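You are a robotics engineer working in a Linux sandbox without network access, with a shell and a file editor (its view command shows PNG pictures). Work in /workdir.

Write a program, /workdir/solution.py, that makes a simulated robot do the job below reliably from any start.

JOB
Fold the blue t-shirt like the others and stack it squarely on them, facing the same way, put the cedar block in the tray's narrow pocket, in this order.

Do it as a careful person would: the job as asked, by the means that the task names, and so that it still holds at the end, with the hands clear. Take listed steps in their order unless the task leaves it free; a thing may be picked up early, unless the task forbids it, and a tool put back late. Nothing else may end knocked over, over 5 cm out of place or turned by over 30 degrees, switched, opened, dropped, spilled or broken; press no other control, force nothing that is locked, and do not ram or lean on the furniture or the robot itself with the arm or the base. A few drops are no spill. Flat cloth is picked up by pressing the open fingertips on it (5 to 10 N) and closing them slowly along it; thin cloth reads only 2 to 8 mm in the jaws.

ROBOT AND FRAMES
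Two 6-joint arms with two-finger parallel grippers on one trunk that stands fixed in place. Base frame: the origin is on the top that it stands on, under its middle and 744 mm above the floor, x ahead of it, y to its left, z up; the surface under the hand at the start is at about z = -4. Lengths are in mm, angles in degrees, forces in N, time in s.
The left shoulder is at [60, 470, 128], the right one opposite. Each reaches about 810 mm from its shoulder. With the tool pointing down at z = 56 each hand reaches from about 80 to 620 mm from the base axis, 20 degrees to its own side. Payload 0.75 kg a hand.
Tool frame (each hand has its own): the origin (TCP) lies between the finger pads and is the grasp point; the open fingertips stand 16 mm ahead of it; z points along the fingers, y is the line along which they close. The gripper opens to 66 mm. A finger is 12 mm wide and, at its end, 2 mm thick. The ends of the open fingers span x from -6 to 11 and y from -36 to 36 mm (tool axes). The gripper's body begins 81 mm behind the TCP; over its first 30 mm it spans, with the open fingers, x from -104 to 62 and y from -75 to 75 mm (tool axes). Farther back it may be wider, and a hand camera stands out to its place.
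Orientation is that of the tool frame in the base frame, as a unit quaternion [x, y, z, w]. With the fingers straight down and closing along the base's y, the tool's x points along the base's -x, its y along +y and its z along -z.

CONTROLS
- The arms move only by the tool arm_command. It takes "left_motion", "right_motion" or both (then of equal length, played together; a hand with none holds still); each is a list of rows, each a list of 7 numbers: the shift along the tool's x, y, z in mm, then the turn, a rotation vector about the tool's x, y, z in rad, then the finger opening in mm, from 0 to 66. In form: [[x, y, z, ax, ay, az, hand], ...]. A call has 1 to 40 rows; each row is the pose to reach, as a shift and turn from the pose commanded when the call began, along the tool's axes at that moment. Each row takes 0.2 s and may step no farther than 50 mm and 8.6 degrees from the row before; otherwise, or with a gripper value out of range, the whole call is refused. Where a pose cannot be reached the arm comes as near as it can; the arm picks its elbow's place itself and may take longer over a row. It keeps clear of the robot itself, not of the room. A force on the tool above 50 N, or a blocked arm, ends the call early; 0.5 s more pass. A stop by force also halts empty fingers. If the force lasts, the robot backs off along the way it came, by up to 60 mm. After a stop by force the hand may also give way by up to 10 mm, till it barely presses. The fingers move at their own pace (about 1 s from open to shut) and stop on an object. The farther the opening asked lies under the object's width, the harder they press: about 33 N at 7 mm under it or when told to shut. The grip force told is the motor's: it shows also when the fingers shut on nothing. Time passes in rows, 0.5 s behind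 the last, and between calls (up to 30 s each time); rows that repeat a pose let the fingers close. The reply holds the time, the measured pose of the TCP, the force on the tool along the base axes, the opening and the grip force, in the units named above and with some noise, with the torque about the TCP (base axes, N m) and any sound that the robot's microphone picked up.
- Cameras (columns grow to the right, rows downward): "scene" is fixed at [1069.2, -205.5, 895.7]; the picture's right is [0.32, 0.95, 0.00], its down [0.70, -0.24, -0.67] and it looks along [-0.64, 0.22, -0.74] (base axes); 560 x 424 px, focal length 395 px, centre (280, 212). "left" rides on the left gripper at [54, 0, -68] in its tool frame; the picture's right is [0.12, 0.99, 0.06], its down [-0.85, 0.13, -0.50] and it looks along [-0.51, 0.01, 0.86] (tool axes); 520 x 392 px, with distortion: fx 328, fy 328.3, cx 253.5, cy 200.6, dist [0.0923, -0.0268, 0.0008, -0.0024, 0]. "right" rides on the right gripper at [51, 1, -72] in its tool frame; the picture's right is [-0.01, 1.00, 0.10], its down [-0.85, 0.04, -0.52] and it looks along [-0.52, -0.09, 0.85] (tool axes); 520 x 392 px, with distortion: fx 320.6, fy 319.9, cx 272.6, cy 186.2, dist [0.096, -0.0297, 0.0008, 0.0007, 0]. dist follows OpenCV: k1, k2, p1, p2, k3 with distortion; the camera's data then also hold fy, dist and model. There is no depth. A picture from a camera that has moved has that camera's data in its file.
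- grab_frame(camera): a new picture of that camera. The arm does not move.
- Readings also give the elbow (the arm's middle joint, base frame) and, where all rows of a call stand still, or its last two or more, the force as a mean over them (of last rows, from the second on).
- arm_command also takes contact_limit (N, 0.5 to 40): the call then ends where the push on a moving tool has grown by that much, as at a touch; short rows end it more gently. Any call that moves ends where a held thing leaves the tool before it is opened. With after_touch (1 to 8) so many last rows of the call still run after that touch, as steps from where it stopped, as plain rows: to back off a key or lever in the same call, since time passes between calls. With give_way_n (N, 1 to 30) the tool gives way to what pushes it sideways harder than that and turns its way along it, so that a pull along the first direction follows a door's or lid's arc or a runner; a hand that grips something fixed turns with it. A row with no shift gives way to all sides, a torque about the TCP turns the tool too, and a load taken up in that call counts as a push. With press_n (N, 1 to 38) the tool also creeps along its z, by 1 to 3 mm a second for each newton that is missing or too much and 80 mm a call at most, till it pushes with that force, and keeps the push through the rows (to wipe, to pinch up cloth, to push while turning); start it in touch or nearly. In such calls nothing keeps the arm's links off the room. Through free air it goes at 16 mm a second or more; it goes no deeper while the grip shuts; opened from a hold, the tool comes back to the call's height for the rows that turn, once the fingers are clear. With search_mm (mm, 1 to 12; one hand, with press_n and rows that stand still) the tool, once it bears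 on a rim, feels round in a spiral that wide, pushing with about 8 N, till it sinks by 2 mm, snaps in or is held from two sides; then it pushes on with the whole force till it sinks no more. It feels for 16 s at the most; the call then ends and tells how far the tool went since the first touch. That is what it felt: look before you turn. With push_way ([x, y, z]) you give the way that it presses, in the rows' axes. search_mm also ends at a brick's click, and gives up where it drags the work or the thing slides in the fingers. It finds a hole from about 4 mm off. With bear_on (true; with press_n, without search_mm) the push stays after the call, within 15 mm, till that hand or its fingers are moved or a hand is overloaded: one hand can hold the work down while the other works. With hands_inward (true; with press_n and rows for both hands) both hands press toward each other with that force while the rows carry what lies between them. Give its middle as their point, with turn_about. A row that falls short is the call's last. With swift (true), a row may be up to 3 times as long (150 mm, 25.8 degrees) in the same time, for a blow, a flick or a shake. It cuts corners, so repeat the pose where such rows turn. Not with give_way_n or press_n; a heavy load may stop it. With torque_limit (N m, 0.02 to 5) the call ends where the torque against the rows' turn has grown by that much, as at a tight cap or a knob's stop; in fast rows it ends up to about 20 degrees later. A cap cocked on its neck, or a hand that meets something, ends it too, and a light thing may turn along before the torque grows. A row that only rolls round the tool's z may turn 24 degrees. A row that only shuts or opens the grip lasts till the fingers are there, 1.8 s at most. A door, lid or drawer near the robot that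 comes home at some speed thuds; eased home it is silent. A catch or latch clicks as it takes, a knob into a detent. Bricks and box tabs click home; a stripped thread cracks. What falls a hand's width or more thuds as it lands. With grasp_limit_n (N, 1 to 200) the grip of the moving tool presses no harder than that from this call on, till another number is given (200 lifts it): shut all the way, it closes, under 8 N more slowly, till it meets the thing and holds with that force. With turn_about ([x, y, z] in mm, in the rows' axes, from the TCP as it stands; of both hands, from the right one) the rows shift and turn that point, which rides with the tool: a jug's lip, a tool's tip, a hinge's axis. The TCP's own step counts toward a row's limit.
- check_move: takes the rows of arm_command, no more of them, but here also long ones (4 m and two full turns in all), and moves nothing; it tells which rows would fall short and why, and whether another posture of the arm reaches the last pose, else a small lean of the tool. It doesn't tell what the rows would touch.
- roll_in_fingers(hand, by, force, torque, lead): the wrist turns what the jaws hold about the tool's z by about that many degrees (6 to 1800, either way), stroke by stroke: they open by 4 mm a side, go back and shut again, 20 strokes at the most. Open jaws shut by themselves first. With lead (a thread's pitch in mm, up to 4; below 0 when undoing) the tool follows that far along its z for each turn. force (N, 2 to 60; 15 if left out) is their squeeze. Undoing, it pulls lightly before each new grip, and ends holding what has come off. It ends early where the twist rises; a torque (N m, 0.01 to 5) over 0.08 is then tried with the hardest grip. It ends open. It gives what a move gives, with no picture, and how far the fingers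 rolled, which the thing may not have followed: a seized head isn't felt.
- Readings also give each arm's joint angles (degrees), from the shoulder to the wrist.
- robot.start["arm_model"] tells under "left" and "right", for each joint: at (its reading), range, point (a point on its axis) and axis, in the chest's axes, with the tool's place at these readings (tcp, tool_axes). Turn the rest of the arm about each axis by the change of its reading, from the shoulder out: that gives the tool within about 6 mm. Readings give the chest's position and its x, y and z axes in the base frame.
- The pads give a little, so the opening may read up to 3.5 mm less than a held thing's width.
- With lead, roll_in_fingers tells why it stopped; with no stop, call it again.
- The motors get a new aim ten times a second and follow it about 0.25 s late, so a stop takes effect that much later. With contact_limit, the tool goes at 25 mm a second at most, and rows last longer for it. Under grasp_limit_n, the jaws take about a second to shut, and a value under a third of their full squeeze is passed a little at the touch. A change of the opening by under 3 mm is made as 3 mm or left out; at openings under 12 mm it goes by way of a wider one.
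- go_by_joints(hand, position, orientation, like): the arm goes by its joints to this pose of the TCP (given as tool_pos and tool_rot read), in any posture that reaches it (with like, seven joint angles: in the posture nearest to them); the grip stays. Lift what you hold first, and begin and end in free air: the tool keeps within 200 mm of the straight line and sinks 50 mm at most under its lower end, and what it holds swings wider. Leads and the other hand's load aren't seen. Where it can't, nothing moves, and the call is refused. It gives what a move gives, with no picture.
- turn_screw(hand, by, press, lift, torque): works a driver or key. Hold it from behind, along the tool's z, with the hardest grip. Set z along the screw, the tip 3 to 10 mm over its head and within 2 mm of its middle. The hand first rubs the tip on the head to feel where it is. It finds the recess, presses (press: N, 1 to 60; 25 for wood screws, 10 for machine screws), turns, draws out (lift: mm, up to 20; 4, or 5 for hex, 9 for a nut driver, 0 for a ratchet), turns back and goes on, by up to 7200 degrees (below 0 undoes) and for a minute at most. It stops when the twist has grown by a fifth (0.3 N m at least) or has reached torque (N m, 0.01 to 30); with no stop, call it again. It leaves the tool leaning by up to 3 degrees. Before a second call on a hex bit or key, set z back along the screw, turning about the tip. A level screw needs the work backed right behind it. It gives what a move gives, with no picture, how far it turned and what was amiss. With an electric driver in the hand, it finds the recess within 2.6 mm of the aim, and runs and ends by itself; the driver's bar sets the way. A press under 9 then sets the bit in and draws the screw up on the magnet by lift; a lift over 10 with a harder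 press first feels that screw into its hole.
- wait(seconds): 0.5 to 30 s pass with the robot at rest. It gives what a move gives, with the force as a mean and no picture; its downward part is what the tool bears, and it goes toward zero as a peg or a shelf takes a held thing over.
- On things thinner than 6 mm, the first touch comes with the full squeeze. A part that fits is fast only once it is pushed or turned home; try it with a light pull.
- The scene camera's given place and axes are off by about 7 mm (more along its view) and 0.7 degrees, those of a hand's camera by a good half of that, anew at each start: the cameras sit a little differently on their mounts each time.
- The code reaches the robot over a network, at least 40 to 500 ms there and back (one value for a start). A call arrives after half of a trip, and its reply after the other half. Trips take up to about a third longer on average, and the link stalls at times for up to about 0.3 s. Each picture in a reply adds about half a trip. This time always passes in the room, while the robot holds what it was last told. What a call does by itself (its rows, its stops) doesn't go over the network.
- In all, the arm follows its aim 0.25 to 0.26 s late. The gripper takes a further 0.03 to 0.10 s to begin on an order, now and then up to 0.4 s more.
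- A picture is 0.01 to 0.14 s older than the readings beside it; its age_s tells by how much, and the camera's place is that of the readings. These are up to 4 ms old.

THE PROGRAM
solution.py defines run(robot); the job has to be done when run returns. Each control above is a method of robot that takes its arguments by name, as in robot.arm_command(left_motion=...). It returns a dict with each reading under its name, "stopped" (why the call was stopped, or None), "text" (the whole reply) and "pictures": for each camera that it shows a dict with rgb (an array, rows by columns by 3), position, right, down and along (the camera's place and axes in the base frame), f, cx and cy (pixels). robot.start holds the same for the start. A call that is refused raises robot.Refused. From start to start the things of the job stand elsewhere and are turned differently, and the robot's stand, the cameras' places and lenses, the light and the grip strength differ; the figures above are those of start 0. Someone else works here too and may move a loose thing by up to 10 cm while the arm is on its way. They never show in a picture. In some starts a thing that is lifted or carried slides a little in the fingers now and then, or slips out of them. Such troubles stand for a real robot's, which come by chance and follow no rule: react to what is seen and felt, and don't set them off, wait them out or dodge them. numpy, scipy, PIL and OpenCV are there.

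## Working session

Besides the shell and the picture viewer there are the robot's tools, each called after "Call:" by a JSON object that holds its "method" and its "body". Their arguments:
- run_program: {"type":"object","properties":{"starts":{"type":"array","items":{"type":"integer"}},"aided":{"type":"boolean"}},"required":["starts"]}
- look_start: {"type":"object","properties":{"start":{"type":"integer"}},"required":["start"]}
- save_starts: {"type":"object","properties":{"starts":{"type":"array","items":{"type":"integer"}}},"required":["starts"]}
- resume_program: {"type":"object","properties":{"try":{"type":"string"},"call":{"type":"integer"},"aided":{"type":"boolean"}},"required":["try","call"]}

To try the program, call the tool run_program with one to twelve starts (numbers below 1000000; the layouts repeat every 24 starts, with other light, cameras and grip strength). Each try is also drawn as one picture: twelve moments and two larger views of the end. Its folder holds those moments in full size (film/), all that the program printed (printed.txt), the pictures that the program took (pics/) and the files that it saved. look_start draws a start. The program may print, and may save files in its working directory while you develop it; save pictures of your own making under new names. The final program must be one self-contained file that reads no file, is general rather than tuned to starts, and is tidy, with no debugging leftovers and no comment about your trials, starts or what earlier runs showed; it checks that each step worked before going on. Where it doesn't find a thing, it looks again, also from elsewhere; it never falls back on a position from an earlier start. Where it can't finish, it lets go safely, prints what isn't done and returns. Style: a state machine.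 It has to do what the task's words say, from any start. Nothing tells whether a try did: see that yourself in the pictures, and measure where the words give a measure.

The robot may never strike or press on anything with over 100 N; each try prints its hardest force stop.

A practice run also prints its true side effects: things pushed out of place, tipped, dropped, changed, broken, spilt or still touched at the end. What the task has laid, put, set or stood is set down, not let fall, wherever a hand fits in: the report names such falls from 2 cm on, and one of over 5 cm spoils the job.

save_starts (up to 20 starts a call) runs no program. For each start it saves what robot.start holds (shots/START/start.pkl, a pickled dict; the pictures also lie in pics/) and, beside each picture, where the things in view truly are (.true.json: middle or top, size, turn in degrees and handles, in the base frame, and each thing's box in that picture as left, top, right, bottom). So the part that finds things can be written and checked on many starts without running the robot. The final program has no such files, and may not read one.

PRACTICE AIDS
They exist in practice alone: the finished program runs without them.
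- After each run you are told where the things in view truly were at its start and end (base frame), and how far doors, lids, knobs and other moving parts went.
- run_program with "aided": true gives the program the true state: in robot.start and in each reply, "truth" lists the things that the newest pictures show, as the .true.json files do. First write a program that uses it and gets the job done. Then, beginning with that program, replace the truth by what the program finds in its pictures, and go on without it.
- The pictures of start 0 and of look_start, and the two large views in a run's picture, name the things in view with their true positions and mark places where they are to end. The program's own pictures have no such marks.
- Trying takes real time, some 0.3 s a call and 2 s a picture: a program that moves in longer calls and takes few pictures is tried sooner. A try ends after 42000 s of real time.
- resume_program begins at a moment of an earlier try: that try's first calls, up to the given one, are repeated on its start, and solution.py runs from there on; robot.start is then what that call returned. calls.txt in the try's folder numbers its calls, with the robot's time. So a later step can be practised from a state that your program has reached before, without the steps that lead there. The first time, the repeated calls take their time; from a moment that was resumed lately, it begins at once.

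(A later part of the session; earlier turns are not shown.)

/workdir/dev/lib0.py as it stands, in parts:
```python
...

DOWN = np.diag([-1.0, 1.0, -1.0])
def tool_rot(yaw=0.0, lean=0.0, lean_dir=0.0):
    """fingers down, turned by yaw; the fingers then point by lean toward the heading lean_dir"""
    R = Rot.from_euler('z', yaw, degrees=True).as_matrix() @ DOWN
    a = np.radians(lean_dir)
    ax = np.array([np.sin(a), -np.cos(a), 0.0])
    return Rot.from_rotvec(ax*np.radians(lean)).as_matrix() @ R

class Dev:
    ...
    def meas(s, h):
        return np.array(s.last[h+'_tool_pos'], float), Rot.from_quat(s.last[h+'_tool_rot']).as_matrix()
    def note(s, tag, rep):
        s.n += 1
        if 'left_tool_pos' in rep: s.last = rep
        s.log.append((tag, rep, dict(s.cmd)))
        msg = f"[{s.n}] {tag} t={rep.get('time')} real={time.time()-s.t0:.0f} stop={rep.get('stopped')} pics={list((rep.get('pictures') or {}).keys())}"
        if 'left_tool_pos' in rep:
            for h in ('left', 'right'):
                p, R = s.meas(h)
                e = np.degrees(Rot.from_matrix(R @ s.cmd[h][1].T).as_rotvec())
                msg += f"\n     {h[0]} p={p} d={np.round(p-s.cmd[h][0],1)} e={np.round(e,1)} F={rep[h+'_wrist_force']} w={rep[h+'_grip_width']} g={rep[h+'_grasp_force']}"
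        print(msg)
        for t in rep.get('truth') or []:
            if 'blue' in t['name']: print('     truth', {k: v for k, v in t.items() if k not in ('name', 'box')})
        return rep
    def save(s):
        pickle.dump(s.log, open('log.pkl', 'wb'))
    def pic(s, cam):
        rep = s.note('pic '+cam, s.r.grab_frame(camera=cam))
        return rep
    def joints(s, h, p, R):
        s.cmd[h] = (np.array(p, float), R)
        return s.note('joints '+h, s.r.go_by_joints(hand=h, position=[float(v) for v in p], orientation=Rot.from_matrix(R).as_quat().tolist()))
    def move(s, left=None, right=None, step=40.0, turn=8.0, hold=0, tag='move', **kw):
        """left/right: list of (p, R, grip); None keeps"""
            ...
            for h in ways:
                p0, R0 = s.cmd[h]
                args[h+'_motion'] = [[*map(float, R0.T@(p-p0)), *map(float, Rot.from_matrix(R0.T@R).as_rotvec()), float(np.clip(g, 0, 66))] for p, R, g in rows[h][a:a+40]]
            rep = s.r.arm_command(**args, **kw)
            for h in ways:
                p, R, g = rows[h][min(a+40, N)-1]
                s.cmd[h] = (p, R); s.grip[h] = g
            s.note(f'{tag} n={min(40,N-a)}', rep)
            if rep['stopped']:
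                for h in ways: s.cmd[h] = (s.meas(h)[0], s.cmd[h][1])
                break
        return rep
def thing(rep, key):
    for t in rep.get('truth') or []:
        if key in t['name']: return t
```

Call:
{"method": "run_program", "body": {"starts": [4], "aided": true}}

```text
start 4: the program ran to its end; ended at 17 s after 12 calls; force stops 0; side effects: child tee is still touched; picture: runs/004_start4/film.png
truly, at the start (base frame, mm): blue whale t-shirt middle [507.0, 362.0, 27.0], its own corners (two of the hem, then the upper outer ends) [[475.0, 353.0, 5.0], [500.0, 344.0, -2.0], [559.0, 271.0, -2.0], [488.0, 464.0, -2.0]], the middle of its top edge [553.0, 375.0, -2.0], 21% lying open; cedar block middle [326.0, 426.0, 7.0], turned -29.0 degrees; tray's narrow pocket top [164.0, -270.0, 1.0], turned 86.0 degrees; folded green t-shirt middle [321.0, -283.0, 31.0]; folded yellow t-shirt middle [323.0, -280.0, 11.0]; bamboo wardrobe tray middle [288.0, -279.0, 4.0], turned 86.0 degrees
truly, at the end (base frame, mm): blue whale t-shirt middle [507.0, 362.0, 26.0], its own corners (two of the hem, then the upper outer ends) [[475.0, 353.0, 4.0], [500.0, 344.0, -2.0], [559.0, 271.0, -2.0], [488.0, 464.0, -2.0]], the middle of its top edge [552.0, 375.0, -2.0], 21% lying open; cedar block middle [326.0, 426.0, 7.0], turned -29.0 degrees; tray's narrow pocket top [164.0, -270.0, 1.0], turned 86.0 degrees; folded green t-shirt middle [321.0, -283.0, 31.0]; folded yellow t-shirt middle [323.0, -280.0, 11.0]; bamboo wardrobe tray middle [288.0, -279.0, 4.0], turned 86.0 degrees; tug deck board middle [449.0, 271.0, -305.0], turned -103.0 degrees
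oment: [-0.11, -0.03, 0.01]
left_grip_width: 0.0
left_grasp_force: 24.7
left_joint angles: [50.4, 22.9, 0.0, 101.4, 0.4, 54.3, 49.6]
left_elbow: [169.0, 338.1, 380.7]
right_tool_pos: [394.6, -469.5, 202.0]
right_tool_rot: [-0.004, 1.0, -0.002, -0.009]
right_wrist_force: [0.7, 0.0, 0.6]
right_mean force: [0.78, -0.13, 0.51]
right_moment: [0.02, 0.02, 0.02]
right_grip_width: 66.0
right_grasp_force: 0.0
right_joint angles: [0.2, -3.8, 0.0, 99.4, -0.2, 85.5, -0.3]
right_elbow: [100.0, -470.0, 431.1]
left joints allow a turn about the tool's z of: [220.0, -120.0]
chest position: [0.1, 0.1, 127.9]
chest axes: [[1.0, 0.0, 0.0001], [0.0, 1.0, 0.0], [-0.0001, 0.0, 1.0]]
[9] move n=3 t=14.0 real=11 stop=None pics=[]
     l p=[328.5 152.3 110.6] d=[ -1.5   2.3 -19.4] e=[ 1.1  0.9 -0.1] F=[0.9, 0.5, -3.1] w=40.3 g=0.1
     r p=[ 394.6 -469.5  202. ] d=[0. 0. 0.] e=[0. 0. 0.] F=[1.2, -0.4, 0.5] w=66.0 g=0.0
     truth {'centre': [507.0, 362.0, 27.0], 'corners': [[599.0, 415.0, 2.0], [416.0, 446.0, 15.0], [418.0, 347.0, 70.0], [570.0, 252.0, -2.0]], 'top_z': 97.0, 'own_corners': [[475.0, 353.0, 5.0], [500.0, 344.0, -2.0], [559.0, 271.0, -2.0], [488.0, 464.0, -2.0]], 'lies_open': 0.21, 'neck': [553.0, 375.0, -2.0]}
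[10] move n=10 t=16.5 real=13 stop=None pics=[]
     l p=[551.8 282.7  56.8] d=[-0.  -0.9 -3.2] e=[-0.1  0.2  0.3] F=[0.5, 0.3, 1.0] w=40.3 g=0.2
     r p=[ 394.6 -469.5  202. ] d=[0. 0. 0.] e=[0. 0. 0.] F=[0.9, -0.6, 0.2] w=66.0 g=0.2
     truth {'centre': [507.0, 362.0, 26.0], 'corners': [[598.0, 415.0, 2.0], [416.0, 446.0, 15.0], [416.0, 348.0, 65.0], [570.0, 252.0, -2.0]], 'top_z': 92.0, 'own_corners': [[475.0, 353.0, 4.0], [500.0, 344.0, -2.0], [559.0, 271.0, -2.0], [488.0, 464.0, -2.0]], 'lies_open': 0.21, 'neck': [552.0, 375.0, -2.0]}
[11] pic left t=None real=14 stop=None pics=['left']
     truth {'centre': [507.0, 362.0, 26.0], 'corners': [[598.0, 415.0, 2.0], [417.0, 447.0, 14.0], [417.0, 348.0, 65.0], [570.0, 252.0, -2.0]], 'top_z': 92.0, 'own_corners': [[475.0, 353.0, 4.0], [500.0, 344.0, -2.0], [559.0, 271.0, -2.0], [488.0, 464.0, -2.0]], 'lies_open': 0.21, 'neck': [552.0, 375.0, -2.0]}
[12] pic scene t=None real=15 stop=None pics=['scene']
     truth {'centre': [507.0, 362.0, 26.0], 'corners': [[598.0, 415.0, 2.0], [416.0, 447.0, 15.0], [417.0, 348.0, 65.0], [570.0, 252.0, -2.0]], 'top_z': 92.0, 'own_corners': [[475.0, 353.0, 4.0], [500.0, 344.0, -2.0], [559.0, 271.0, -2.0], [488.0, 464.0, -2.0]], 'lies_open': 0.21, 'neck': [552.0, 375.0, -2.0]}
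```

```bash
cd /workdir; find runs/004_start4 -type f | head -40; cat runs/004_start4/calls.txt | cut -c1-200; grep -v -e '^right' -e '^chest' -e truth -e elbow -e '     r p' -e '^left_tool' -e '^left_g' -e '^left_mom' runs/004_start4/printed.txt | cut -c1-300
```

```text
runs/004_start4/film/04_5s.png
runs/004_start4/film/03_5s.png
runs/004_start4/film/01_0s.png
runs/004_start4/film/10_17s.png
runs/004_start4/film/06_12s.png
runs/004_start4/film/02_5s.png
runs/004_start4/film/07_17s.png
runs/004_start4/film/09_17s.png
runs/004_start4/film/00_0s.png
runs/004_start4/film/11_17s.png
runs/004_start4/film/08_17s.png
runs/004_start4/film/05_12s.png
runs/004_start4/calls.txt
runs/004_start4/solution.py
runs/004_start4/printed.txt
runs/004_start4/pics/002_left.png
runs/004_start4/pics/000_scene.png
runs/004_start4/pics/000_left.json
runs/004_start4/pics/014_scene.json
runs/004_start4/pics/000_left.png
runs/004_start4/pics/000_scene.json
runs/004_start4/pics/013_left.json
runs/004_start4/pics/013_left.png
runs/004_start4/pics/014_scene.png
runs/004_start4/pics/000_right.png
runs/004_start4/pics/002_left.json
runs/004_start4/pics/000_right.json
runs/004_start4/log.pkl
runs/004_start4/film.png
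1 0.9 s go_by_joints
2 1.0 s grab_frame
3 3.0 s arm_command
4 5.3 s arm_command
5 6.5 s arm_command
6 8.7 s arm_command
7 11.6 s arm_command
8 12.8 s arm_command
9 14.0 s arm_command
10 16.5 s arm_command
11 16.6 s grab_frame
12 16.6 s grab_frame
{'name': 'blue whale t-shirt', 'centre': [507.0, 362.0, 27.0], 'corners': [[599.0, 415.0, 2.0], [416.0, 446.0, 15.0], [418.0, 347.0, 70.0], [570.0, 252.0, -2.0]], 'top_z': 97.0, 'own_corners': [[475.0, 353.0, 5.0], [500.0, 344.0, -2.0], [559.0, 271.0, -2.0], [488.0, 464.0, -2.0]], 'lies_open': 0.21,
[1] joints left t=0.9 real=1 stop=None pics=[]
     l p=[376.4 364.  218. ] d=[-0.6  2.  -2. ] e=[ 0.2  0.6 -0.1] F=[0.6, 1.1, 0.7] w=66.0 g=0.1
time: 0.9
left_wrist_force: [0.6, 1.1, 0.7]
left_joint angles: [18.5, -4.4, 0.0, 97.1, 0.0, 88.0, 18.4]
[2] pic left t=None real=1 stop=None pics=['left']
[3] move n=7 t=3.0 real=3 stop=None pics=[]
     l p=[327.6 155.4  44.5] d=[-2.4  5.4 -5.5] e=[ 1.   0.8 -0.3] F=[-3.1, 4.6, 0.2] w=40.3 g=0.1
time: 3.0
left_wrist_force: [-3.1, 4.6, 0.2]
left_joint angles: [49.6, 19.4, 0.0, 99.9, 0.0, 61.9, 49.2]
left joints allow a turn about the tool's z of: [220.0, -120.0]
[4] move n=13 t=5.3 real=4 stop=stopped in row 9 (left hand): the force on the tool changed by as much as was asked; the commanded pose now lies on the row's line, as far along as the tool got pics=[]
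     l p=[330.2 152.3  13.3] d=[ 0.2  2.3 28.3] e=[ 0.3  0.2 -0.1] F=[-0.6, 1.2, 2.5] w=40.3 g=0.0
time: 5.3
left_wrist_force: [-0.6, 1.2, 2.5]
left_joint angles: [49.6, 22.7, 0.0, 101.5, 0.0, 56.2, 49.5]
left joints allow a turn about the tool's z of: [220.0, -120.0]
stopped in row 9 (left hand): the force on the tool changed by as much as was asked; the commanded pose now lies on the row's line, as far along as the tool got
[5] move n=3 t=6.5 real=5 stop=None pics=[]
     l p=[330.2 152.3  13.3] d=[0. 0. 0.] e=[ 0.3  0.2 -0.1] F=[-0.3, 1.9, 2.8] w=40.3 g=0.1
time: 6.5
left_wrist_force: [-0.3, 1.9, 2.8]
left_mean force: [-0.18, 1.11, 2.51]
left_joint angles: [49.6, 22.7, 0.0, 101.5, 0.0, 56.2, 49.5]
left joints allow a turn about the tool's z of: [220.0, -120.0]
[6] move n=8 t=8.7 real=7 stop=None pics=[]
     l p=[330.2 152.   13.2] d=[ 0.  -0.3 -0.1] e=[ 0.2  0.2 -0.1] F=[-1.1, 2.8, 9.4] w=39.8 g=0.1
time: 8.7
left_wrist_force: [-1.1, 2.8, 9.4]
left_mean force: [-2.64, 3.11, 9.05]
left_joint angles: [49.6, 22.7, 0.0, 101.6, 0.1, 56.1, 49.5]
left joints allow a turn about the tool's z of: [220.0, -120.0]
[7] move n=8 t=11.6 real=9 stop=None pics=[]
     l p=[330.1 142.3  12.9] d=[ -0.1 -10.   -0.4] e=[-1.3 -0.7 -0.5] F=[0.6, -2.6, 6.6] w=0.0 g=24.6
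time: 11.6
left_wrist_force: [0.6, -2.6, 6.6]
left_mean force: [-0.87, -1.76, 7.29]
left_joint angles: [50.4, 22.9, 0.0, 101.4, 0.4, 54.3, 49.6]
left joints allow a turn about the tool's z of: [220.0, -120.0]
[8] move n=3 t=12.8 real=10 stop=None pics=[]
     l p=[330.1 142.3  12.9] d=[ -0.1 -10.   -0.4] e=[-1.3 -0.7 -0.5] F=[0.2, -2.7, 6.5] w=0.0 g=24.7
time: 12.8
left_wrist_force: [0.2, -2.7, 6.5]
left_mean force: [0.23, -2.94, 7.28]
left_joint angles: [50.4, 22.9, 0.0, 101.4, 0.4, 54.3, 49.6]
left joints allow a turn about the tool's z of: [220.0, -120.0]
[9] move n=3 t=14.0 real=11 stop=None pics=[]
     l p=[328.5 152.3 110.6] d=[ -1.5   2.3 -19.4] e=[ 1.1  0.9 -0.1] F=[0.9, 0.5, -3.1] w=40.3 g=0.1
[10] move n=10 t=16.5 real=13 stop=None pics=[]
     l p=[551.8 282.7  56.8] d=[-0.  -0.9 -3.2] e=[-0.1  0.2  0.3] F=[0.5, 0.3, 1.0] w=40.3 g=0.2
[11] pic left t=None real=14 stop=None pics=['left']
[12] pic scene t=None real=15 stop=None pics=['scene']
```

View /workdir/runs/004_start4/film.png

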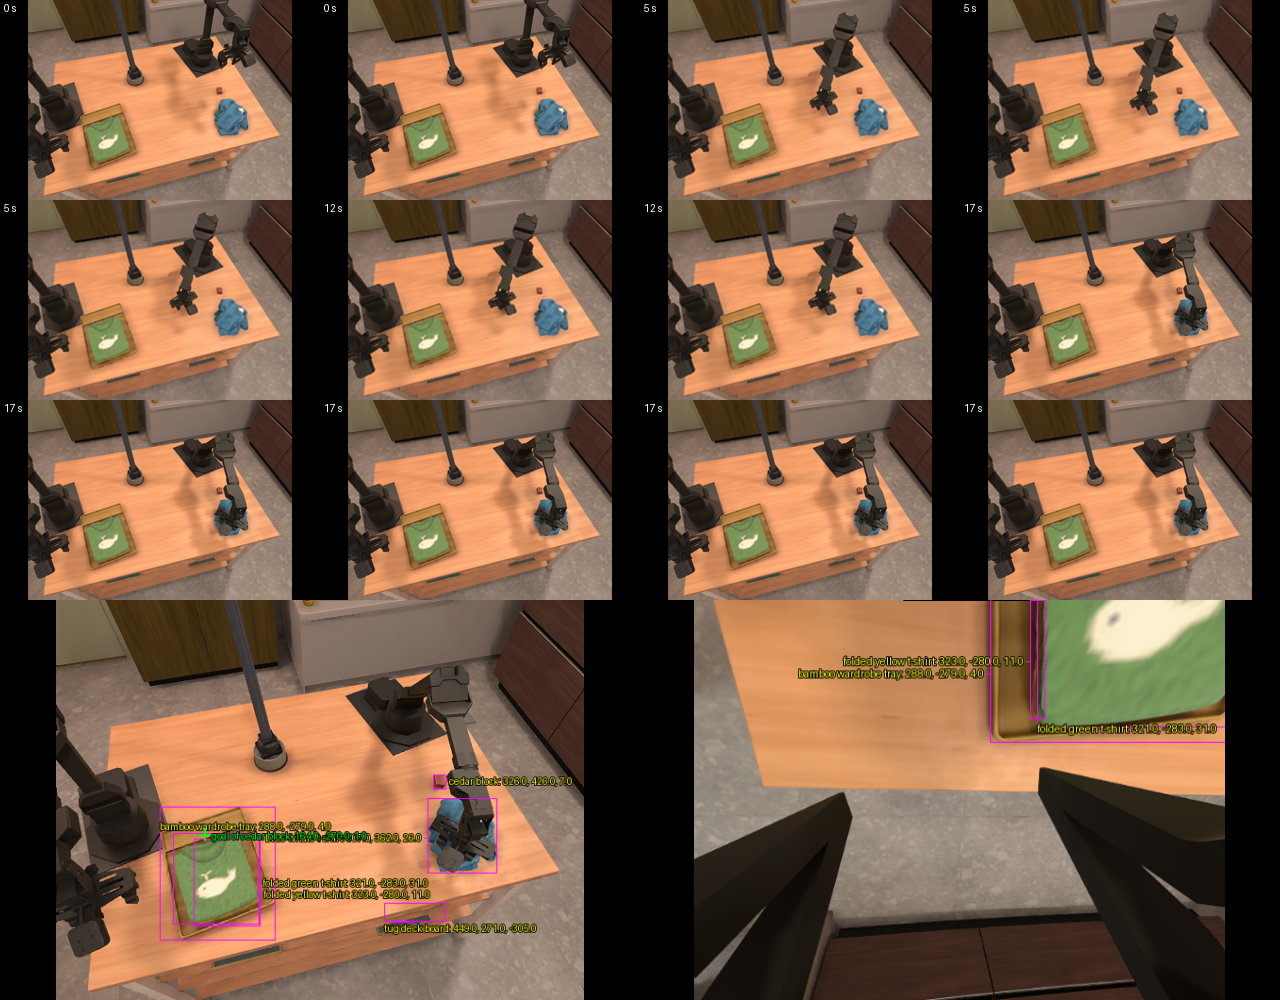

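```bash
cd /workdir; cat > dev/vis.py <<'E'
import numpy as np, cv2, pickle, json, glob
def project(cam, P):
    d = np.asarray(P, float) - np.asarray(cam['position'])
    z = d @ np.asarray(cam['along']); x = d @ np.asarray(cam['right']) / z; y = d @ np.asarray(cam['down']) / z
    bad = z <= 1
    if 'dist' in cam:
        k1, k2, p1, p2, k3 = cam['dist']; r2 = x*x+y*y
        bad = bad | (r2 > 1.6)
        g = 1+k1*r2+k2*r2*r2+k3*r2**3
        x, y = x*g+2*p1*x*y+p2*(r2+2*x*x), y*g+p1*(r2+2*y*y)+2*p2*x*y
    uv = np.stack([cam['cx']+cam['f']*x, cam['cy']+cam.get('fy', cam['f'])*y], -1)
    uv[bad] = -1e4
    return uv
def top(cam, z, x0, x1, y0, y1, res):
    xs = np.arange(x0, x1, res); ys = np.arange(y0, y1, res)
    X, Y = np.meshgrid(xs, ys, indexing='ij')
    uv = project(cam, np.stack([X, Y, np.full_like(X, z, dtype=float)], -1)).astype(np.float32)
    return cv2.remap(np.ascontiguousarray(cam['rgb'][..., ::-1]), uv[..., 0]-.5, uv[..., 1]-.5, cv2.INTER_CUBIC)
def truth(i):
    T = {}
    for f in glob.glob(f'/workdir/shots/{i}/pics/*.true.json'):
        for x in json.load(open(f))['things']: T[x['name']] = x
    return T
def grid(ims, n):
    h = max(i.shape[0] for i in ims); w = max(i.shape[1] for i in ims)
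    ims = [cv2.copyMakeBorder(i, 0, h-i.shape[0], 0, w-i.shape[1], cv2.BORDER_CONSTANT) for i in ims]
    while len(ims) % n: ims.append(np.zeros_like(ims[0]))
    return np.vstack([np.hstack(ims[k:k+n]) for k in range(0, len(ims), n)])
E
cat > tmp/a.py <<'E'
import sys; sys.path.insert(0,'dev')
from vis import *
ims=[]
for i in range(24):
    d=pickle.load(open(f'shots/{i}/start.pkl','rb'))
    r=4
    im=top(d['pictures']['scene'],-4,-200,850,-800,800,r)
    f=lambda x,y:(int((y+800)/r),int((x+200)/r))
    for s in (1,-1):
        cv2.circle(im,f(60,470*s),600//r,(255,255,255),1)
        cv2.circle(im,f(60,470*s),720//r,(255,255,0),1)
    for x in range(0,801,100):
        for y in range(-600,601,100): cv2.circle(im,f(x,y),1,(0,0,255) if y else (255,0,0),-1)
    cv2.putText(im,str(i),(5,25),0,0.8,(0,255,255),2)
    ims.append(im)
cv2.imwrite('tmp/v.png',grid(ims,4))
E
python3 tmp/a.py
```

```text
(no output)
```

View /workdir/tmp/v.png

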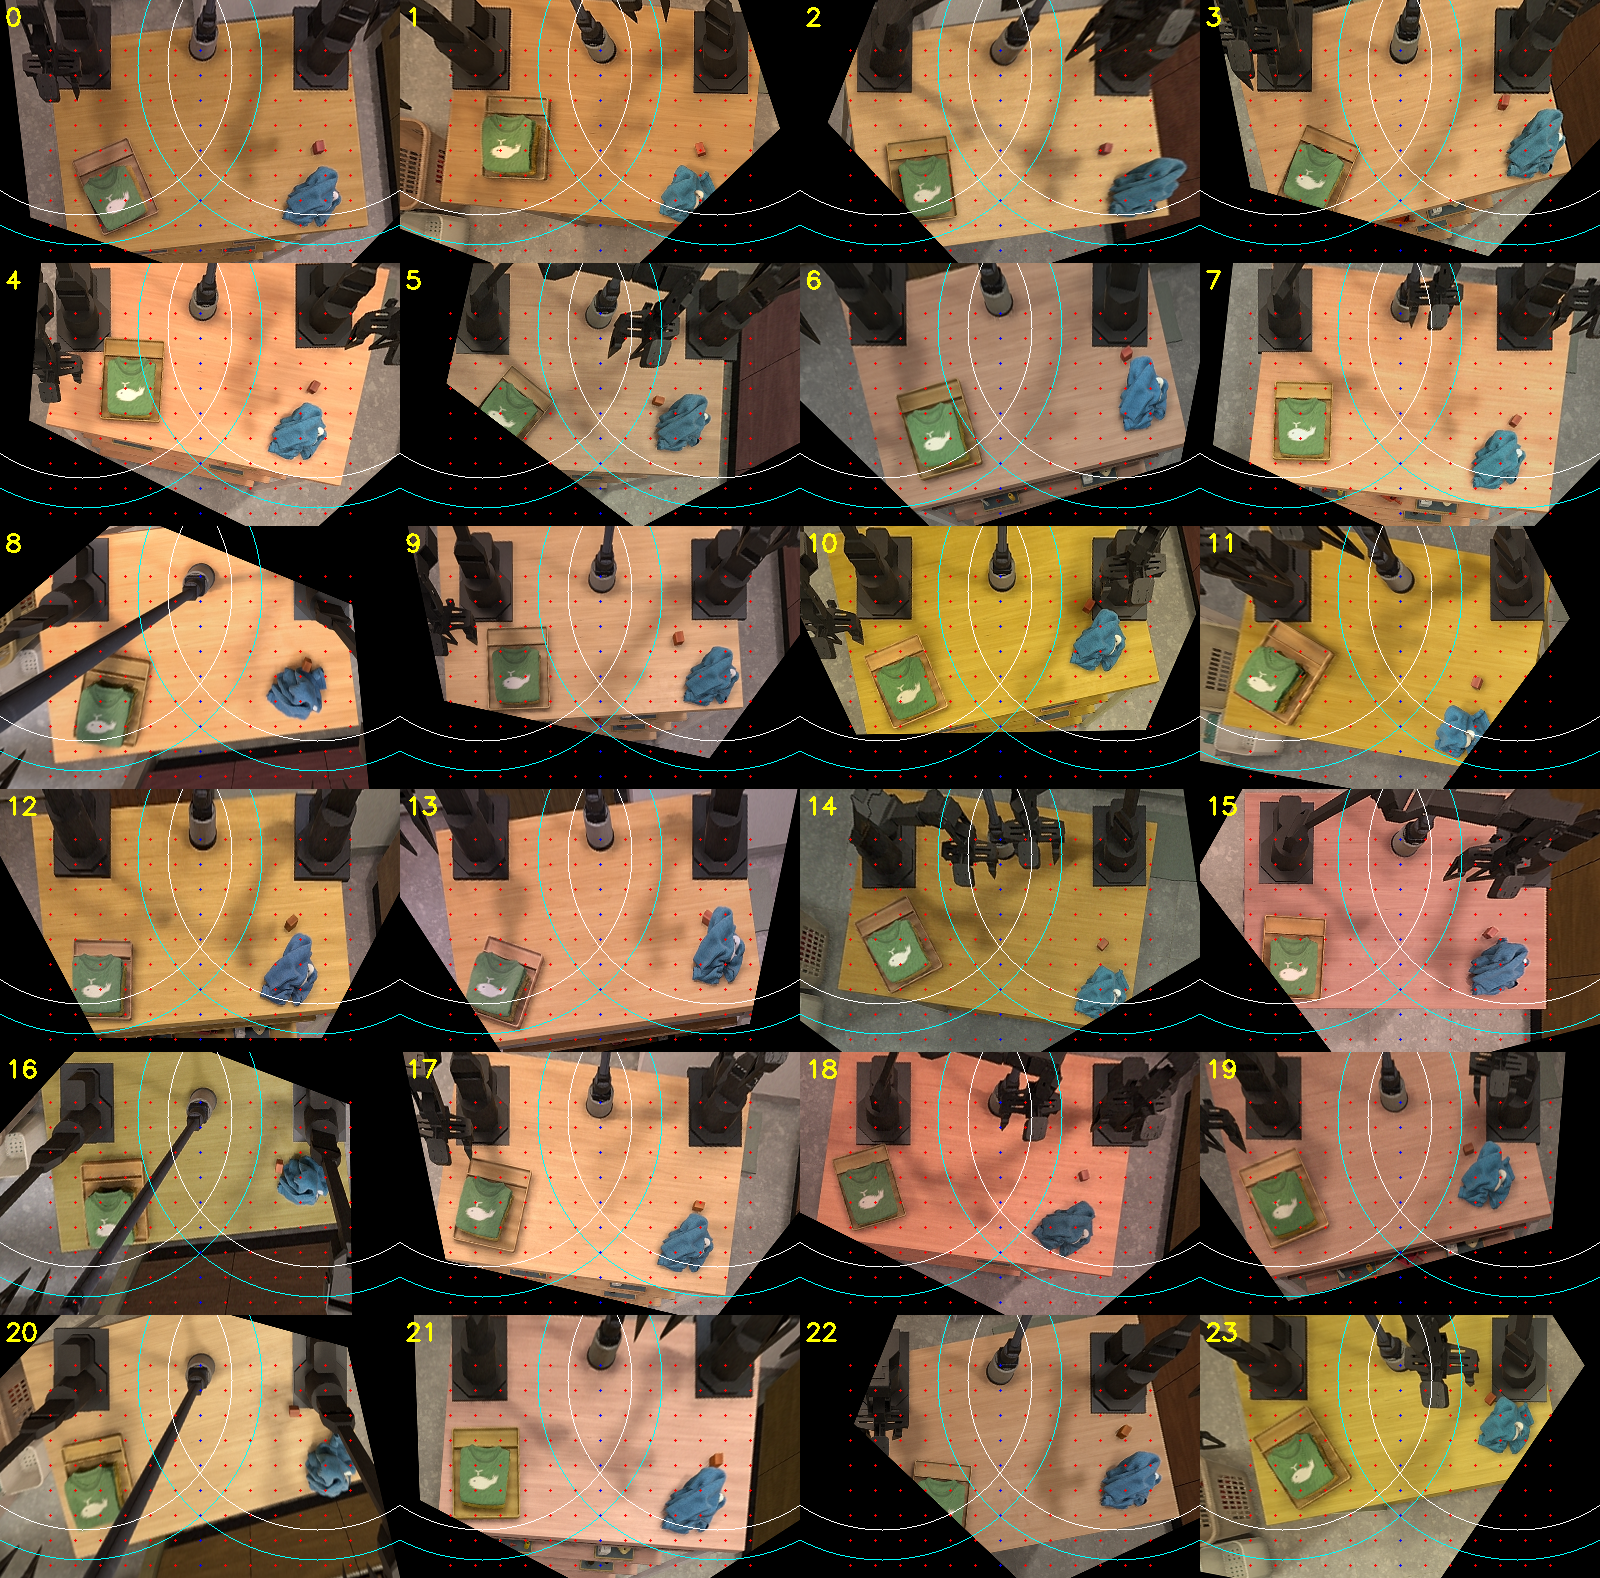

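```bash
cd /workdir; python3 - <<'E'
s=open('dev/lib0.py').read()
s=s.replace("DOWN = np.diag","_LOG = open('dev.txt', 'w')\ndef log(*a):\n    print(*a, file=_LOG, flush=True)\nDOWN = np.diag",1)
s=s.replace("        print(msg)","        log(msg)").replace("if 'blue' in t['name']: print('     truth', {k: v for k, v in t.items() if k not in ('name', 'box')})","if 'blue' in t['name']: log('     truth', str({k: v for k, v in t.items() if k not in ('name', 'box', 'corners')}).replace('.0,',',').replace('.0]',']'))")
open('dev/lib0.py','w').write(s)
E
cat > dev/e2.py <<'E'
def run(robot):
    d = Dev(robot)
    try:
        for h, sg in (('left', 1), ('right', -1)):
            d.joints(h, [300, 250*sg, 200], tool_rot(-45*sg))
            for xy in ([230, 260*sg], [300, 100*sg], [350, -20*sg]):
                for z in (150, 100, 150, 200, 150, 40):
                    d.move(**{h: [([*xy, z], None, 30)]}, tag=f'{h} {xy} {z}')
                d.move(**{h: [(None, None, 30, 8)]}, tag=f'{h} still')
                for z in (20, 12, 8, 4, 0, -4, -8, -12):
                    d.move(**{h: [([*xy, z], None, 30)]}, hold=2, tag=f'{h} {xy} {z}')
                    if d.last[h+'_wrist_force'][2] > 20: break
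                d.move(**{h: [([*xy, 60], None, 30)]}, tag=f'{h} up')
                d.move(**{h: [(None, None, 30, 8)]}, tag=f'{h} still')
            d.move(**{h: [([300, 350*sg, 200], None, 30)]}, tag=f'{h} up')
    finally:
        d.save()
E
cat dev/lib0.py dev/e2.py > solution.py
```

```text
(no output)
```

Call:
{"method": "run_program", "body": {"starts": [12], "aided": true}}

```text
start 12: the program ran to its end; ended at 112 s after 88 calls; force stops 2, the hardest at 71 N; side effects: none; picture: runs/005_start12/film.png
truly, at the start (base frame, mm): blue whale t-shirt middle [566.0, 341.0, 21.0], its own corners (two of the hem, then the upper outer ends) [[533.0, 333.0, -1.0], [558.0, 324.0, -8.0], [616.0, 250.0, -8.0], [548.0, 443.0, -8.0]], the middle of its top edge [611.0, 354.0, -7.0], 21% lying open; cedar block middle [349.0, 348.0, 2.0], turned 131.0 degrees; tray's narrow pocket top [457.0, -387.0, -4.0], turned 89.0 degrees
truly, at the end (base frame, mm): blue whale t-shirt middle [566.0, 341.0, 21.0], its own corners (two of the hem, then the upper outer ends) [[533.0, 333.0, -1.0], [558.0, 324.0, -8.0], [616.0, 250.0, -8.0], [548.0, 443.0, -8.0]], the middle of its top edge [611.0, 354.0, -7.0], 21% lying open; cedar block middle [349.0, 348.0, 2.0], turned 131.0 degrees; tray's narrow pocket top [457.0, -387.0, -4.0], turned 89.0 degrees; bamboo wardrobe tray middle [575.0, -388.0, -2.0], turned 89.0 degrees; folded green t-shirt middle [607.0, -389.0, 25.0]; folded yellow t-shirt middle [609.0, -387.0, 5.0]
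```

```bash
cd /workdir; cat > tmp/a.py <<'E'
import pickle,numpy as np,sys
L=pickle.load(open(sys.argv[1]+'/log.pkl','rb'))
for tag,r,c in L:
    h='left' if 'left' in tag else 'right'
    print(tag[:28].ljust(28),r[h+'_tool_pos'][2],np.round(np.array(r[h+'_tool_pos'])-c[h][0],1),r.get(h+'_mean force',r[h+'_wrist_force']),(r['stopped'] or '')[:200])
E
python3 tmp/a.py runs/005_start12
```

```text
joints left                  198.3 [ 0.3  1.5 -1.7] [0.7, -1.1, 2.5] 
left [230, 260] 150 n=3      146.6 [ 2.   0.3 -3.4] [3.6, -2.3, 0.5] 
left [230, 260] 100 n=2      99.7 [ 1.7  0.8 -0.3] [-0.5, -0.3, 2.1] 
left [230, 260] 150 n=2      139.3 [ -1.6   4.  -10.7] [0.5, 0.1, -2.5] 
left [230, 260] 200 n=2      189.7 [ -1.3   3.2 -10.3] [0.5, 0.6, -2.5] 
left [230, 260] 150 n=2      148.8 [ 0.3  1.7 -1.2] [0.5, -0.1, 2.7] 
left [230, 260] 40 n=3       38.1 [ 0.7  2.4 -1.9] [0.8, 0.0, 1.3] 
left still n=8               36.9 [ 0.   2.3 -3.1] [0.6, -0.32, 2.07] 
left [230, 260] 20 n=3       18.2 [ 0.3  2.3 -1.8] [0.48, -0.63, 2.04] 
left [230, 260] 12 n=3       9.9 [ 0.9  1.8 -2.1] [0.79, -0.16, 2.36] 
left [230, 260] 8 n=3        6.3 [ 1.3  1.3 -1.7] [0.63, -0.02, 2.55] 
left [230, 260] 4 n=3        6.2 [1.3 1.3 2.2] [-1.43, 2.63, 18.32] 
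left [230, 260] 0 n=3        6.1 [1.2 1.3 6.1] [-4.0, 6.35, 30.83] 
left up n=2                  49.4 [ -2.2   4.3 -10.6] [1.2, 1.2, -2.3] 
left still n=8               49.9 [ -2.3   4.4 -10.1] [0.15, 0.72, -3.16] 
left [300, 100] 150 n=5      138.4 [ -4.9  10.  -11.6] [-2.5, 5.6, -2.0] 
left [300, 100] 100 n=2      93.6 [-3.1  8.3 -6.4] [1.8, -1.2, 1.7] 
left [300, 100] 150 n=2      128.5 [ -5.9  11.  -21.5] [0.8, 0.1, -2.7] 
left [300, 100] 200 n=2      134.9 [ -5.5  10.3 -65.1] [0.5, -0.6, -2.2] 
left [300, 100] 150 n=2      99.6 [ -3.8   8.2 -50.4] [0.1, -1.1, 0.8] 
left [300, 100] 40 n=3       5.9 [ -3.4   8.9 -34.1] [-5.8, 9.7, 29.8] 
left still n=8               5.9 [ -3.4   8.9 -34.1] [-5.23, 9.4, 30.55] 
left [300, 100] 20 n=3       6.0 [ -3.7   9.6 -14. ] [-10.12, 19.25, 51.0] stopped in row 3 (left hand): the force on the tool passed its limit at 71 N (the readings are from after the stop); the commanded pose is now the measured one
left [300, 100] 12 n=3       12.9 [1.1 2.4 0.9] [-2.87, 4.74, 0.38] 
left [300, 100] 8 n=3        9.1 [0.6 2.2 1.1] [-2.6, 4.66, 0.98] 
left [300, 100] 4 n=3        5.9 [1.5 1.1 1.9] [-2.18, 3.96, 2.26] 
left [300, 100] 0 n=3        5.8 [1.5 1.1 5.8] [-3.32, 5.79, 7.72] 
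left [300, 100] -4 n=3       5.8 [1.5 1.  9.8] [-4.75, 7.35, 14.91] 
left [300, 100] -8 n=3       5.8 [ 1.5  1.  13.8] [-5.14, 8.77, 21.5] 
left up n=2                  50.2 [-1.   3.6 -9.8] [0.3, 0.0, -3.6] 
left still n=8               50.4 [-1.1  3.8 -9.6] [-0.1, 0.07, -3.15] 
left [350, -20] 150 n=4      74.8 [-40.4 102.7 -75.2] [-3.4, 5.0, -0.1] 
left [350, -20] 100 n=2      30.3 [-36.8  97.8 -69.7] [0.5, -1.1, 1.5] 
left [350, -20] 150 n=2      65.2 [-40.5 102.4 -84.8] [0.4, 1.0, -2.7] 
left [350, -20] 200 n=2      65.4 [ -40.6  102.6 -134.6] [0.0, 0.3, -2.9] 
left [350, -20] 150 n=2      32.2 [ -37.1   98.  -117.8] [0.7, -0.5, 1.2] 
left [350, -20] 40 n=3       6.0 [-36.3  96.5 -34. ] [0.0, 0.6, 3.7] stopped in row 3 (left hand): the force on the tool passed its limit at 50 N (the readings are from after the stop); the commanded pose is now the measured one
left still n=8               6.0 [0.  0.1 0. ] [-0.19, 0.08, 3.39] 
left [350, -20] 20 n=5       15.5 [-19.1  54.6  -4.5] [-3.0, 6.9, 0.1] 
left [350, -20] 12 n=3       8.2 [-18.1  53.5  -3.8] [-1.96, 3.75, 1.23] 
left [350, -20] 8 n=3        5.7 [-17.3  52.3  -2.3] [-0.98, 1.7, 1.76] 
left [350, -20] 4 n=3        5.6 [-17.3  52.2   1.6] [0.22, 0.3, 10.37] 
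left [350, -20] 0 n=3        5.5 [-17.3  52.2   5.5] [-3.21, 5.8, 12.69] 
left [350, -20] -4 n=3       5.5 [-17.3  52.2   9.5] [-3.5, 6.12, 17.79] 
left [350, -20] -8 n=3       5.5 [-17.4  52.2  13.5] [-4.18, 8.33, 22.71] 
left up n=2                  6.8 [-19.5  55.3 -53.2] [-2.8, 3.4, -0.9] 
left still n=8               6.9 [-19.6  55.4 -53.1] [-1.87, 3.35, -1.43] 
left up n=10                 147.8 [-19.9  55.  -52.2] [3.3, -1.2, 1.0] 
joints right                 193.4 [-1.1  2.3 -6.6] [4.3, 5.5, 1.6] 
right [230, -260] 150 n=3    145.9 [ 0.   0.3 -4.1] [3.2, 3.5, 0.1] 
right [230, -260] 100 n=2    100.0 [-0.6 -0.5  0. ] [0.9, 0.3, 1.7] 
right [230, -260] 150 n=2    140.1 [-3.  -3.3 -9.9] [-0.6, -0.4, -3.1] 
right [230, -260] 200 n=2    189.2 [ -2.3  -2.7 -10.8] [-0.7, 0.2, -3.9] 
right [230, -260] 150 n=2    150.0 [-1.2 -1.2  0. ] [0.8, 0.5, 2.4] 
right [230, -260] 40 n=3     40.9 [0.2 0.5 0.9] [1.1, 1.0, 2.3] 
right still n=8              40.0 [0.5 0.5 0. ] [0.84, 0.62, 2.3] 
right [230, -260] 20 n=3     19.3 [ 0.1  0.1 -0.7] [1.21, 0.31, 2.02] 
right [230, -260] 12 n=3     11.4 [ 0.3  0.5 -0.6] [0.89, 0.63, 2.25] 
right [230, -260] 8 n=3      7.7 [ 0.3  0.5 -0.3] [0.69, 0.37, 2.39] 
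right [230, -260] 4 n=3      6.8 [0.  0.2 2.8] [-1.74, -1.8, 16.95] 
right [230, -260] 0 n=3      6.7 [0.1 0.2 6.7] [-5.46, -5.57, 34.09] 
right up n=2                 50.5 [-4.5 -5.7 -9.5] [0.2, -0.7, -3.1] 
right still n=8              51.3 [-4.3 -5.4 -8.7] [-0.94, -0.22, -3.39] 
right [300, -100] 150 n=5    137.5 [  0.9  -5.5 -12.5] [-3.3, -5.6, -1.6] 
right [300, -100] 100 n=2    94.5 [ 2.5 -1.5 -5.5] [0.9, 0.9, 2.4] 
right [300, -100] 150 n=2    129.6 [  0.6  -4.1 -20.4] [-0.3, -0.4, -3.0] 
right [300, -100] 200 n=2    181.1 [  1.1  -0.9 -18.9] [0.5, -0.9, -2.7] 
right [300, -100] 150 n=2    141.0 [ 1.1 -1.1 -9. ] [3.1, 3.2, 0.8] 
right [300, -100] 40 n=3     36.7 [ 0.8 -1.4 -3.3] [0.9, 1.4, 1.4] 
right still n=8              36.1 [ 1.  -1.2 -3.9] [0.88, 0.9, 2.33] 
right [300, -100] 20 n=3     16.8 [ 0.4 -2.1 -3.2] [0.95, 0.97, 2.0] 
right [300, -100] 12 n=3     8.7 [ 0.3 -2.1 -3.3] [1.19, 1.01, 2.21] 
right [300, -100] 8 n=3      6.7 [ 0.2 -2.2 -1.3] [0.12, -0.54, 5.38] 
right [300, -100] 4 n=3      6.6 [ 0.1 -2.1  2.6] [-1.67, -2.2, 13.5] 
right [300, -100] 0 n=3      6.5 [ 0.1 -2.1  6.5] [-3.32, -4.23, 20.24] 
right up n=2                 41.6 [ -3.6  -8.  -18.4] [-0.5, -0.3, -3.3] 
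right still n=8              41.7 [ -3.7  -8.2 -18.3] [-0.34, -0.72, -3.43] 
right [350, 20] 150 n=4      138.1 [ -0.4  -8.1 -11.9] [-2.9, -4.4, 0.3] 
right [350, 20] 100 n=2      77.1 [  0.2  -7.2 -22.9] [7.9, 13.4, 1.5] 
right [350, 20] 150 n=2      133.2 [  0.5  -6.3 -16.8] [-3.1, -5.0, -0.8] 
right [350, 20] 200 n=2      141.4 [ -0.8  -8.6 -58.6] [-1.8, -2.7, 0.2] 
right [350, 20] 150 n=2      77.6 [ -0.6  -8.2 -72.4] [8.1, 12.4, 0.6] 
right [350, 20] 40 n=3       6.4 [ -1.1  -8.6 -33.6] [-3.6, -5.0, 24.1] 
right still n=8              6.4 [ -1.1  -8.6 -33.6] [-3.31, -5.08, 24.02] 
right [350, 20] 20 n=3       6.4 [ -1.3  -8.5 -13.6] [-8.65, -12.95, 44.37] 
right up n=1                 6.5 [ -1.   -8.6 -53.5] [-2.2, -5.7, 3.6] 
right still n=8              6.6 [ -1.   -8.7 -53.4] [-2.68, -5.95, 3.93] 
right up n=10                144.4 [ -1.7  -1.8 -55.6] [4.4, 2.0, 1.1] 
```

```bash
cd /workdir; cat > tmp/b.py <<'E'
import pickle,numpy as np,sys,re
L=pickle.load(open(sys.argv[1]+'/log.pkl','rb'))
for i,(tag,r,c) in enumerate(L):
    x=[l for l in r['text'].split('\n') if not re.match(r'(left_|right_|chest|time|left joints allow|right joints allow)',l)]
    if x: print(i+1,tag,x)
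print(L[-1][1].keys())
E
python3 tmp/b.py runs/005_start12
```

```text
16 left [300, 100] 150 n=5 ['left hand out of reach, approached as far as the arm can: row 5 (row 5: the arm would meet the other arm; short by 8.0 mm and 0.0 degrees)']
19 left [300, 100] 200 n=2 ['left hand out of reach, approached as far as the arm can: row 1 (row 1: the arm would meet the other arm; short by 19.0 mm and 0.0 degrees)']
23 left [300, 100] 20 n=3 ['stops so far: 1, the hardest at 71 N', 'stopped in row 3 (left hand): the force on the tool passed its limit at 71 N (the readings are from after the stop); the commanded pose is now the measured one']
24 left [300, 100] 12 n=3 ['stops so far: 1, the hardest at 71 N']
25 left [300, 100] 8 n=3 ['stops so far: 1, the hardest at 71 N']
26 left [300, 100] 4 n=3 ['stops so far: 1, the hardest at 71 N']
27 left [300, 100] 0 n=3 ['stops so far: 1, the hardest at 71 N']
28 left [300, 100] -4 n=3 ['stops so far: 1, the hardest at 71 N']
29 left [300, 100] -8 n=3 ['stops so far: 1, the hardest at 71 N']
30 left up n=2 ['stops so far: 1, the hardest at 71 N']
31 left still n=8 ['stops so far: 1, the hardest at 71 N']
32 left [350, -20] 150 n=4 ['left hand out of reach, approached as far as the arm can: row 1 (row 1: the arm would meet the other arm; short by 11.0 mm and 0.0 degrees)', 'stops so far: 1, the hardest at 71 N']
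33 left [350, -20] 100 n=2 ['stops so far: 1, the hardest at 71 N']
34 left [350, -20] 150 n=2 ['stops so far: 1, the hardest at 71 N']
35 left [350, -20] 200 n=2 ['left hand out of reach, approached as far as the arm can: row 1 (row 1: the arm would meet the other arm; short by 25.0 mm and 0.0 degrees)', 'stops so far: 1, the hardest at 71 N']
36 left [350, -20] 150 n=2 ['stops so far: 1, the hardest at 71 N']
37 left [350, -20] 40 n=3 ['stops so far: 2, the hardest at 71 N', 'stopped in row 3 (left hand): the force on the tool passed its limit at 50 N (the readings are from after the stop); the commanded pose is now the measured one']
38 left still n=8 ['stops so far: 2, the hardest at 71 N']
39 left [350, -20] 20 n=5 ['left hand out of reach, approached as far as the arm can: row 2 (row 2: the arm would meet the other arm; short by 23.0 mm and 0.0 degrees)', 'stops so far: 2, the hardest at 71 N']
40 left [350, -20] 12 n=3 ['stops so far: 2, the hardest at 71 N']
41 left [350, -20] 8 n=3 ['stops so far: 2, the hardest at 71 N']
42 left [350, -20] 4 n=3 ['stops so far: 2, the hardest at 71 N']
43 left [350, -20] 0 n=3 ['stops so far: 2, the hardest at 71 N']
44 left [350, -20] -4 n=3 ['stops so far: 2, the hardest at 71 N']
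45 left [350, -20] -8 n=3 ['stops so far: 2, the hardest at 71 N']
46 left up n=2 ['left hand out of reach, approached as far as the arm can: row 1 (row 1: the arm would meet the other arm; short by 6.0 mm and 0.0 degrees)', 'stops so far: 2, the hardest at 71 N']
47 left still n=8 ['stops so far: 2, the hardest at 71 N']
48 left up n=10 ['stops so far: 2, the hardest at 71 N']
49 joints right ['stops so far: 2, the hardest at 71 N']
50 right [230, -260] 150 n=3 ['stops so far: 2, the hardest at 71 N']
51 right [230, -260] 100 n=2 ['stops so far: 2, the hardest at 71 N']
52 right [230, -260] 150 n=2 ['stops so far: 2, the hardest at 71 N']
53 right [230, -260] 200 n=2 ['stops so far: 2, the hardest at 71 N']
54 right [230, -260] 150 n=2 ['stops so far: 2, the hardest at 71 N']
55 right [230, -260] 40 n=3 ['stops so far: 2, the hardest at 71 N']
56 right still n=8 ['stops so far: 2, the hardest at 71 N']
57 right [230, -260] 20 n=3 ['stops so far: 2, the hardest at 71 N']
58 right [230, -260] 12 n=3 ['stops so far: 2, the hardest at 71 N']
59 right [230, -260] 8 n=3 ['stops so far: 2, the hardest at 71 N']
60 right [230, -260] 4 n=3 ['stops so far: 2, the hardest at 71 N']
61 right [230, -260] 0 n=3 ['stops so far: 2, the hardest at 71 N']
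62 right up n=2 ['stops so far: 2, the hardest at 71 N']
63 right still n=8 ['stops so far: 2, the hardest at 71 N']
64 right [300, -100] 150 n=5 ['stops so far: 2, the hardest at 71 N']
65 right [300, -100] 100 n=2 ['stops so far: 2, the hardest at 71 N']
66 right [300, -100] 150 n=2 ['stops so far: 2, the hardest at 71 N']
67 right [300, -100] 200 n=2 ['stops so far: 2, the hardest at 71 N']
68 right [300, -100] 150 n=2 ['stops so far: 2, the hardest at 71 N']
69 right [300, -100] 40 n=3 ['stops so far: 2, the hardest at 71 N']
70 right still n=8 ['stops so far: 2, the hardest at 71 N']
71 right [300, -100] 20 n=3 ['stops so far: 2, the hardest at 71 N']
72 right [300, -100] 12 n=3 ['stops so far: 2, the hardest at 71 N']
73 right [300, -100] 8 n=3 ['stops so far: 2, the hardest at 71 N']
74 right [300, -100] 4 n=3 ['stops so far: 2, the hardest at 71 N']
75 right [300, -100] 0 n=3 ['stops so far: 2, the hardest at 71 N']
76 right up n=2 ['stops so far: 2, the hardest at 71 N']
77 right still n=8 ['stops so far: 2, the hardest at 71 N']
78 right [350, 20] 150 n=4 ['right hand out of reach, approached as far as the arm can: row 4 (row 4: the arm is stretched; short by 4.0 mm and 0.0 degrees)', 'stops so far: 2, the hardest at 71 N']
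79 right [350, 20] 100 n=2 ['stops so far: 2, the hardest at 71 N']
80 right [350, 20] 150 n=2 ['right hand out of reach, approached as far as the arm can: row 2 (row 2: the arm is stretched; short by 5.0 mm and 0.0 degrees)', 'stops so far: 2, the hardest at 71 N']
81 right [350, 20] 200 n=2 ['right hand out of reach, approached as far as the arm can: row 1 (row 1: the arm is stretched; short by 18.0 mm and 0.0 degrees)', 'stops so far: 2, the hardest at 71 N']
82 right [350, 20] 150 n=2 ['stops so far: 2, the hardest at 71 N']
83 right [350, 20] 40 n=3 ['stops so far: 2, the hardest at 71 N']
84 right still n=8 ['stops so far: 2, the hardest at 71 N']
85 right [350, 20] 20 n=3 ['stops so far: 2, the hardest at 71 N']
86 right up n=1 ['stops so far: 2, the hardest at 71 N']
87 right still n=8 ['stops so far: 2, the hardest at 71 N']
88 right up n=10 ['stops so far: 2, the hardest at 71 N']
dict_keys(['stopped', 'text', 'time', 'left_tool_pos', 'left_tool_rot', 'left_wrist_force', 'left_moment', 'left_grip_width', 'left_grasp_force', 'left_joint angles', 'left_elbow', 'right_tool_pos', 'right_tool_rot', 'right_wrist_force', 'right_moment', 'right_grip_width', 'right_grasp_force', 'right_joint angles', 'right_elbow', "right joints allow a turn about the tool's z of", 'chest position', 'chest axes', 'stops so far', 'truth', 'pictures'])
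```

```bash
cd /workdir; python3 - <<'E'
s=open('dev/lib0.py').read()
s=s.replace("""            if rep['stopped']:
                for h in ways: s.cmd[h] = (s.meas(h)[0], s.cmd[h][1])
                break""","""            if 'out of reach' in rep['text']:
                log('   SHORT', [l for l in rep['text'].split('\\n') if 'out of reach' in l])
                for h in ways:
                    if np.linalg.norm(s.meas(h)[0]+[0,0,6]-s.cmd[h][0]) > 14 or h+' hand out' in rep['text']: s.cmd[h] = (s.meas(h)[0]+[0,0,6], s.meas(h)[1])
                break
            if rep['stopped'] or 'press_n' in kw:
                for h in ways: s.cmd[h] = (np.array([*s.cmd[h][0][:2], s.meas(h)[0][2]]), s.cmd[h][1])
                break""")
s+='''
SH = {'left': np.array([60., 470, 128]), 'right': np.array([60., -470, 128])}
def reach_rot(h, p, yaw, most=575):
    p = np.array(p, float); v = p-SH[h]; a = np.degrees(np.arctan2(v[1], v[0]))
    for lean in np.arange(0, 90, 2.0):
        R = tool_rot(yaw, lean, a)
        if np.linalg.norm(p-200*R[:, 2]-SH[h]) < most: break
    return R
def W(h, p, yaw, g=None, n=1):
    return (p, reach_rot(h, p, yaw), g, n)
def pinch(d, h, xy, yaw, zt, w=40, high=110, press=7):
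    d.move(**{h: [W(h, [*xy, zt+high], yaw, w), W(h, [*xy, zt+45], yaw, w)]}, tag='over')
    e = d.meas(h)[0]-d.cmd[h][0]
    d.move(**{h: [([xy[0]-e[0], xy[1]-e[1], zt+5], None, w)]}, step=5, contact_limit=4, tag='touch')
    d.move(**{h: [(None, None, w, 2), (None, None, 0, 8)]}, press_n=press, tag='pinch')
def park(d, h):
    sg = 1 if h == 'left' else -1
    d.move(**{h: [W(h, [330, 400*sg, 260], -20*sg, 66)]}, tag='park')
'''
open('dev/lib0.py','w').write(s)
E
cat > dev/e3.py <<'E'
def run(robot):
    d = Dev(robot)
    try:
        sh = thing(robot.start, 'blue'); c = np.array(sh['centre']); zt = sh['own_corners'][2][2]-1
        park(d, 'right')
        for yaw in (0, 90, -90):
            a = np.radians(yaw); u = np.array([np.cos(a), np.sin(a), 0])
            R = tool_rot(yaw, 15 if yaw == 0 else 0, yaw+180)
            d.move(left=[(c*[1,1,0]-u*(30 if yaw == 0 else 100)+[0,0,190], R, 66)]); d.pic('left')
        k = np.array(sh['own_corners'][2]); n = np.array(sh['neck'])
        u = (n-k)[:2]/np.linalg.norm((n-k)[:2])
        g = k[:2]+u*8
        pinch(d, 'left', g, np.degrees(np.arctan2(-u[1], -u[0])), zt, 50, high=130)
        d.pic('left')
        d.move(left=[W('left', [*g, 50], -90)]); d.pic('scene'); d.pic('left')
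        for t in (0.33, 0.66, 1.0):
            q = g+(np.array([340, -40])-g)*t
            d.move(left=[W('left', [*q, 50], -90)], step=20); d.pic('scene')
        d.move(left=[W('left', [*q, 22], -90), (None, None, 40, 4), W('left', [*q, 150], -90)])
        d.move(left=[([330, 100, 260], tool_rot(-50, 10, 130), 66)]); d.pic('left'); d.pic('scene')
    finally:
        d.save()
E
cat dev/lib0.py dev/e3.py > solution.py
cat > dev/sheet.py <<'E'
import sys,glob,cv2,os
sys.path.insert(0,'/workdir/dev')
from vis import grid
run=sorted(glob.glob('/workdir/runs/'+sys.argv[1]+'*'))[-1]
fs=sorted(glob.glob(run+'/pics/*.png'))[3:]
if len(sys.argv)>2 and sys.argv[2]!='all': fs=[f for f in fs if any(c in os.path.basename(f) for c in sys.argv[2].split(','))]
if len(sys.argv)>3: fs=eval('fs['+sys.argv[3]+']') if ':' in sys.argv[3] else [fs[int(i)] for i in sys.argv[3].split(',')]
sc=float(sys.argv[4]) if len(sys.argv)>4 else 1
ims=[]
for f in fs:
    im=cv2.resize(cv2.imread(f),None,fx=sc,fy=sc,interpolation=cv2.INTER_AREA if sc<1 else cv2.INTER_CUBIC); cv2.putText(im,os.path.basename(f)[:-4],(4,16),0,0.5,(0,255,255),1); ims.append(im)
cv2.imwrite('/workdir/tmp/v.png',grid(ims,min(len(ims),max(1,int(1700/(560*sc)))))); print(run,len(fs))
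E
```

```text
(no output)
```

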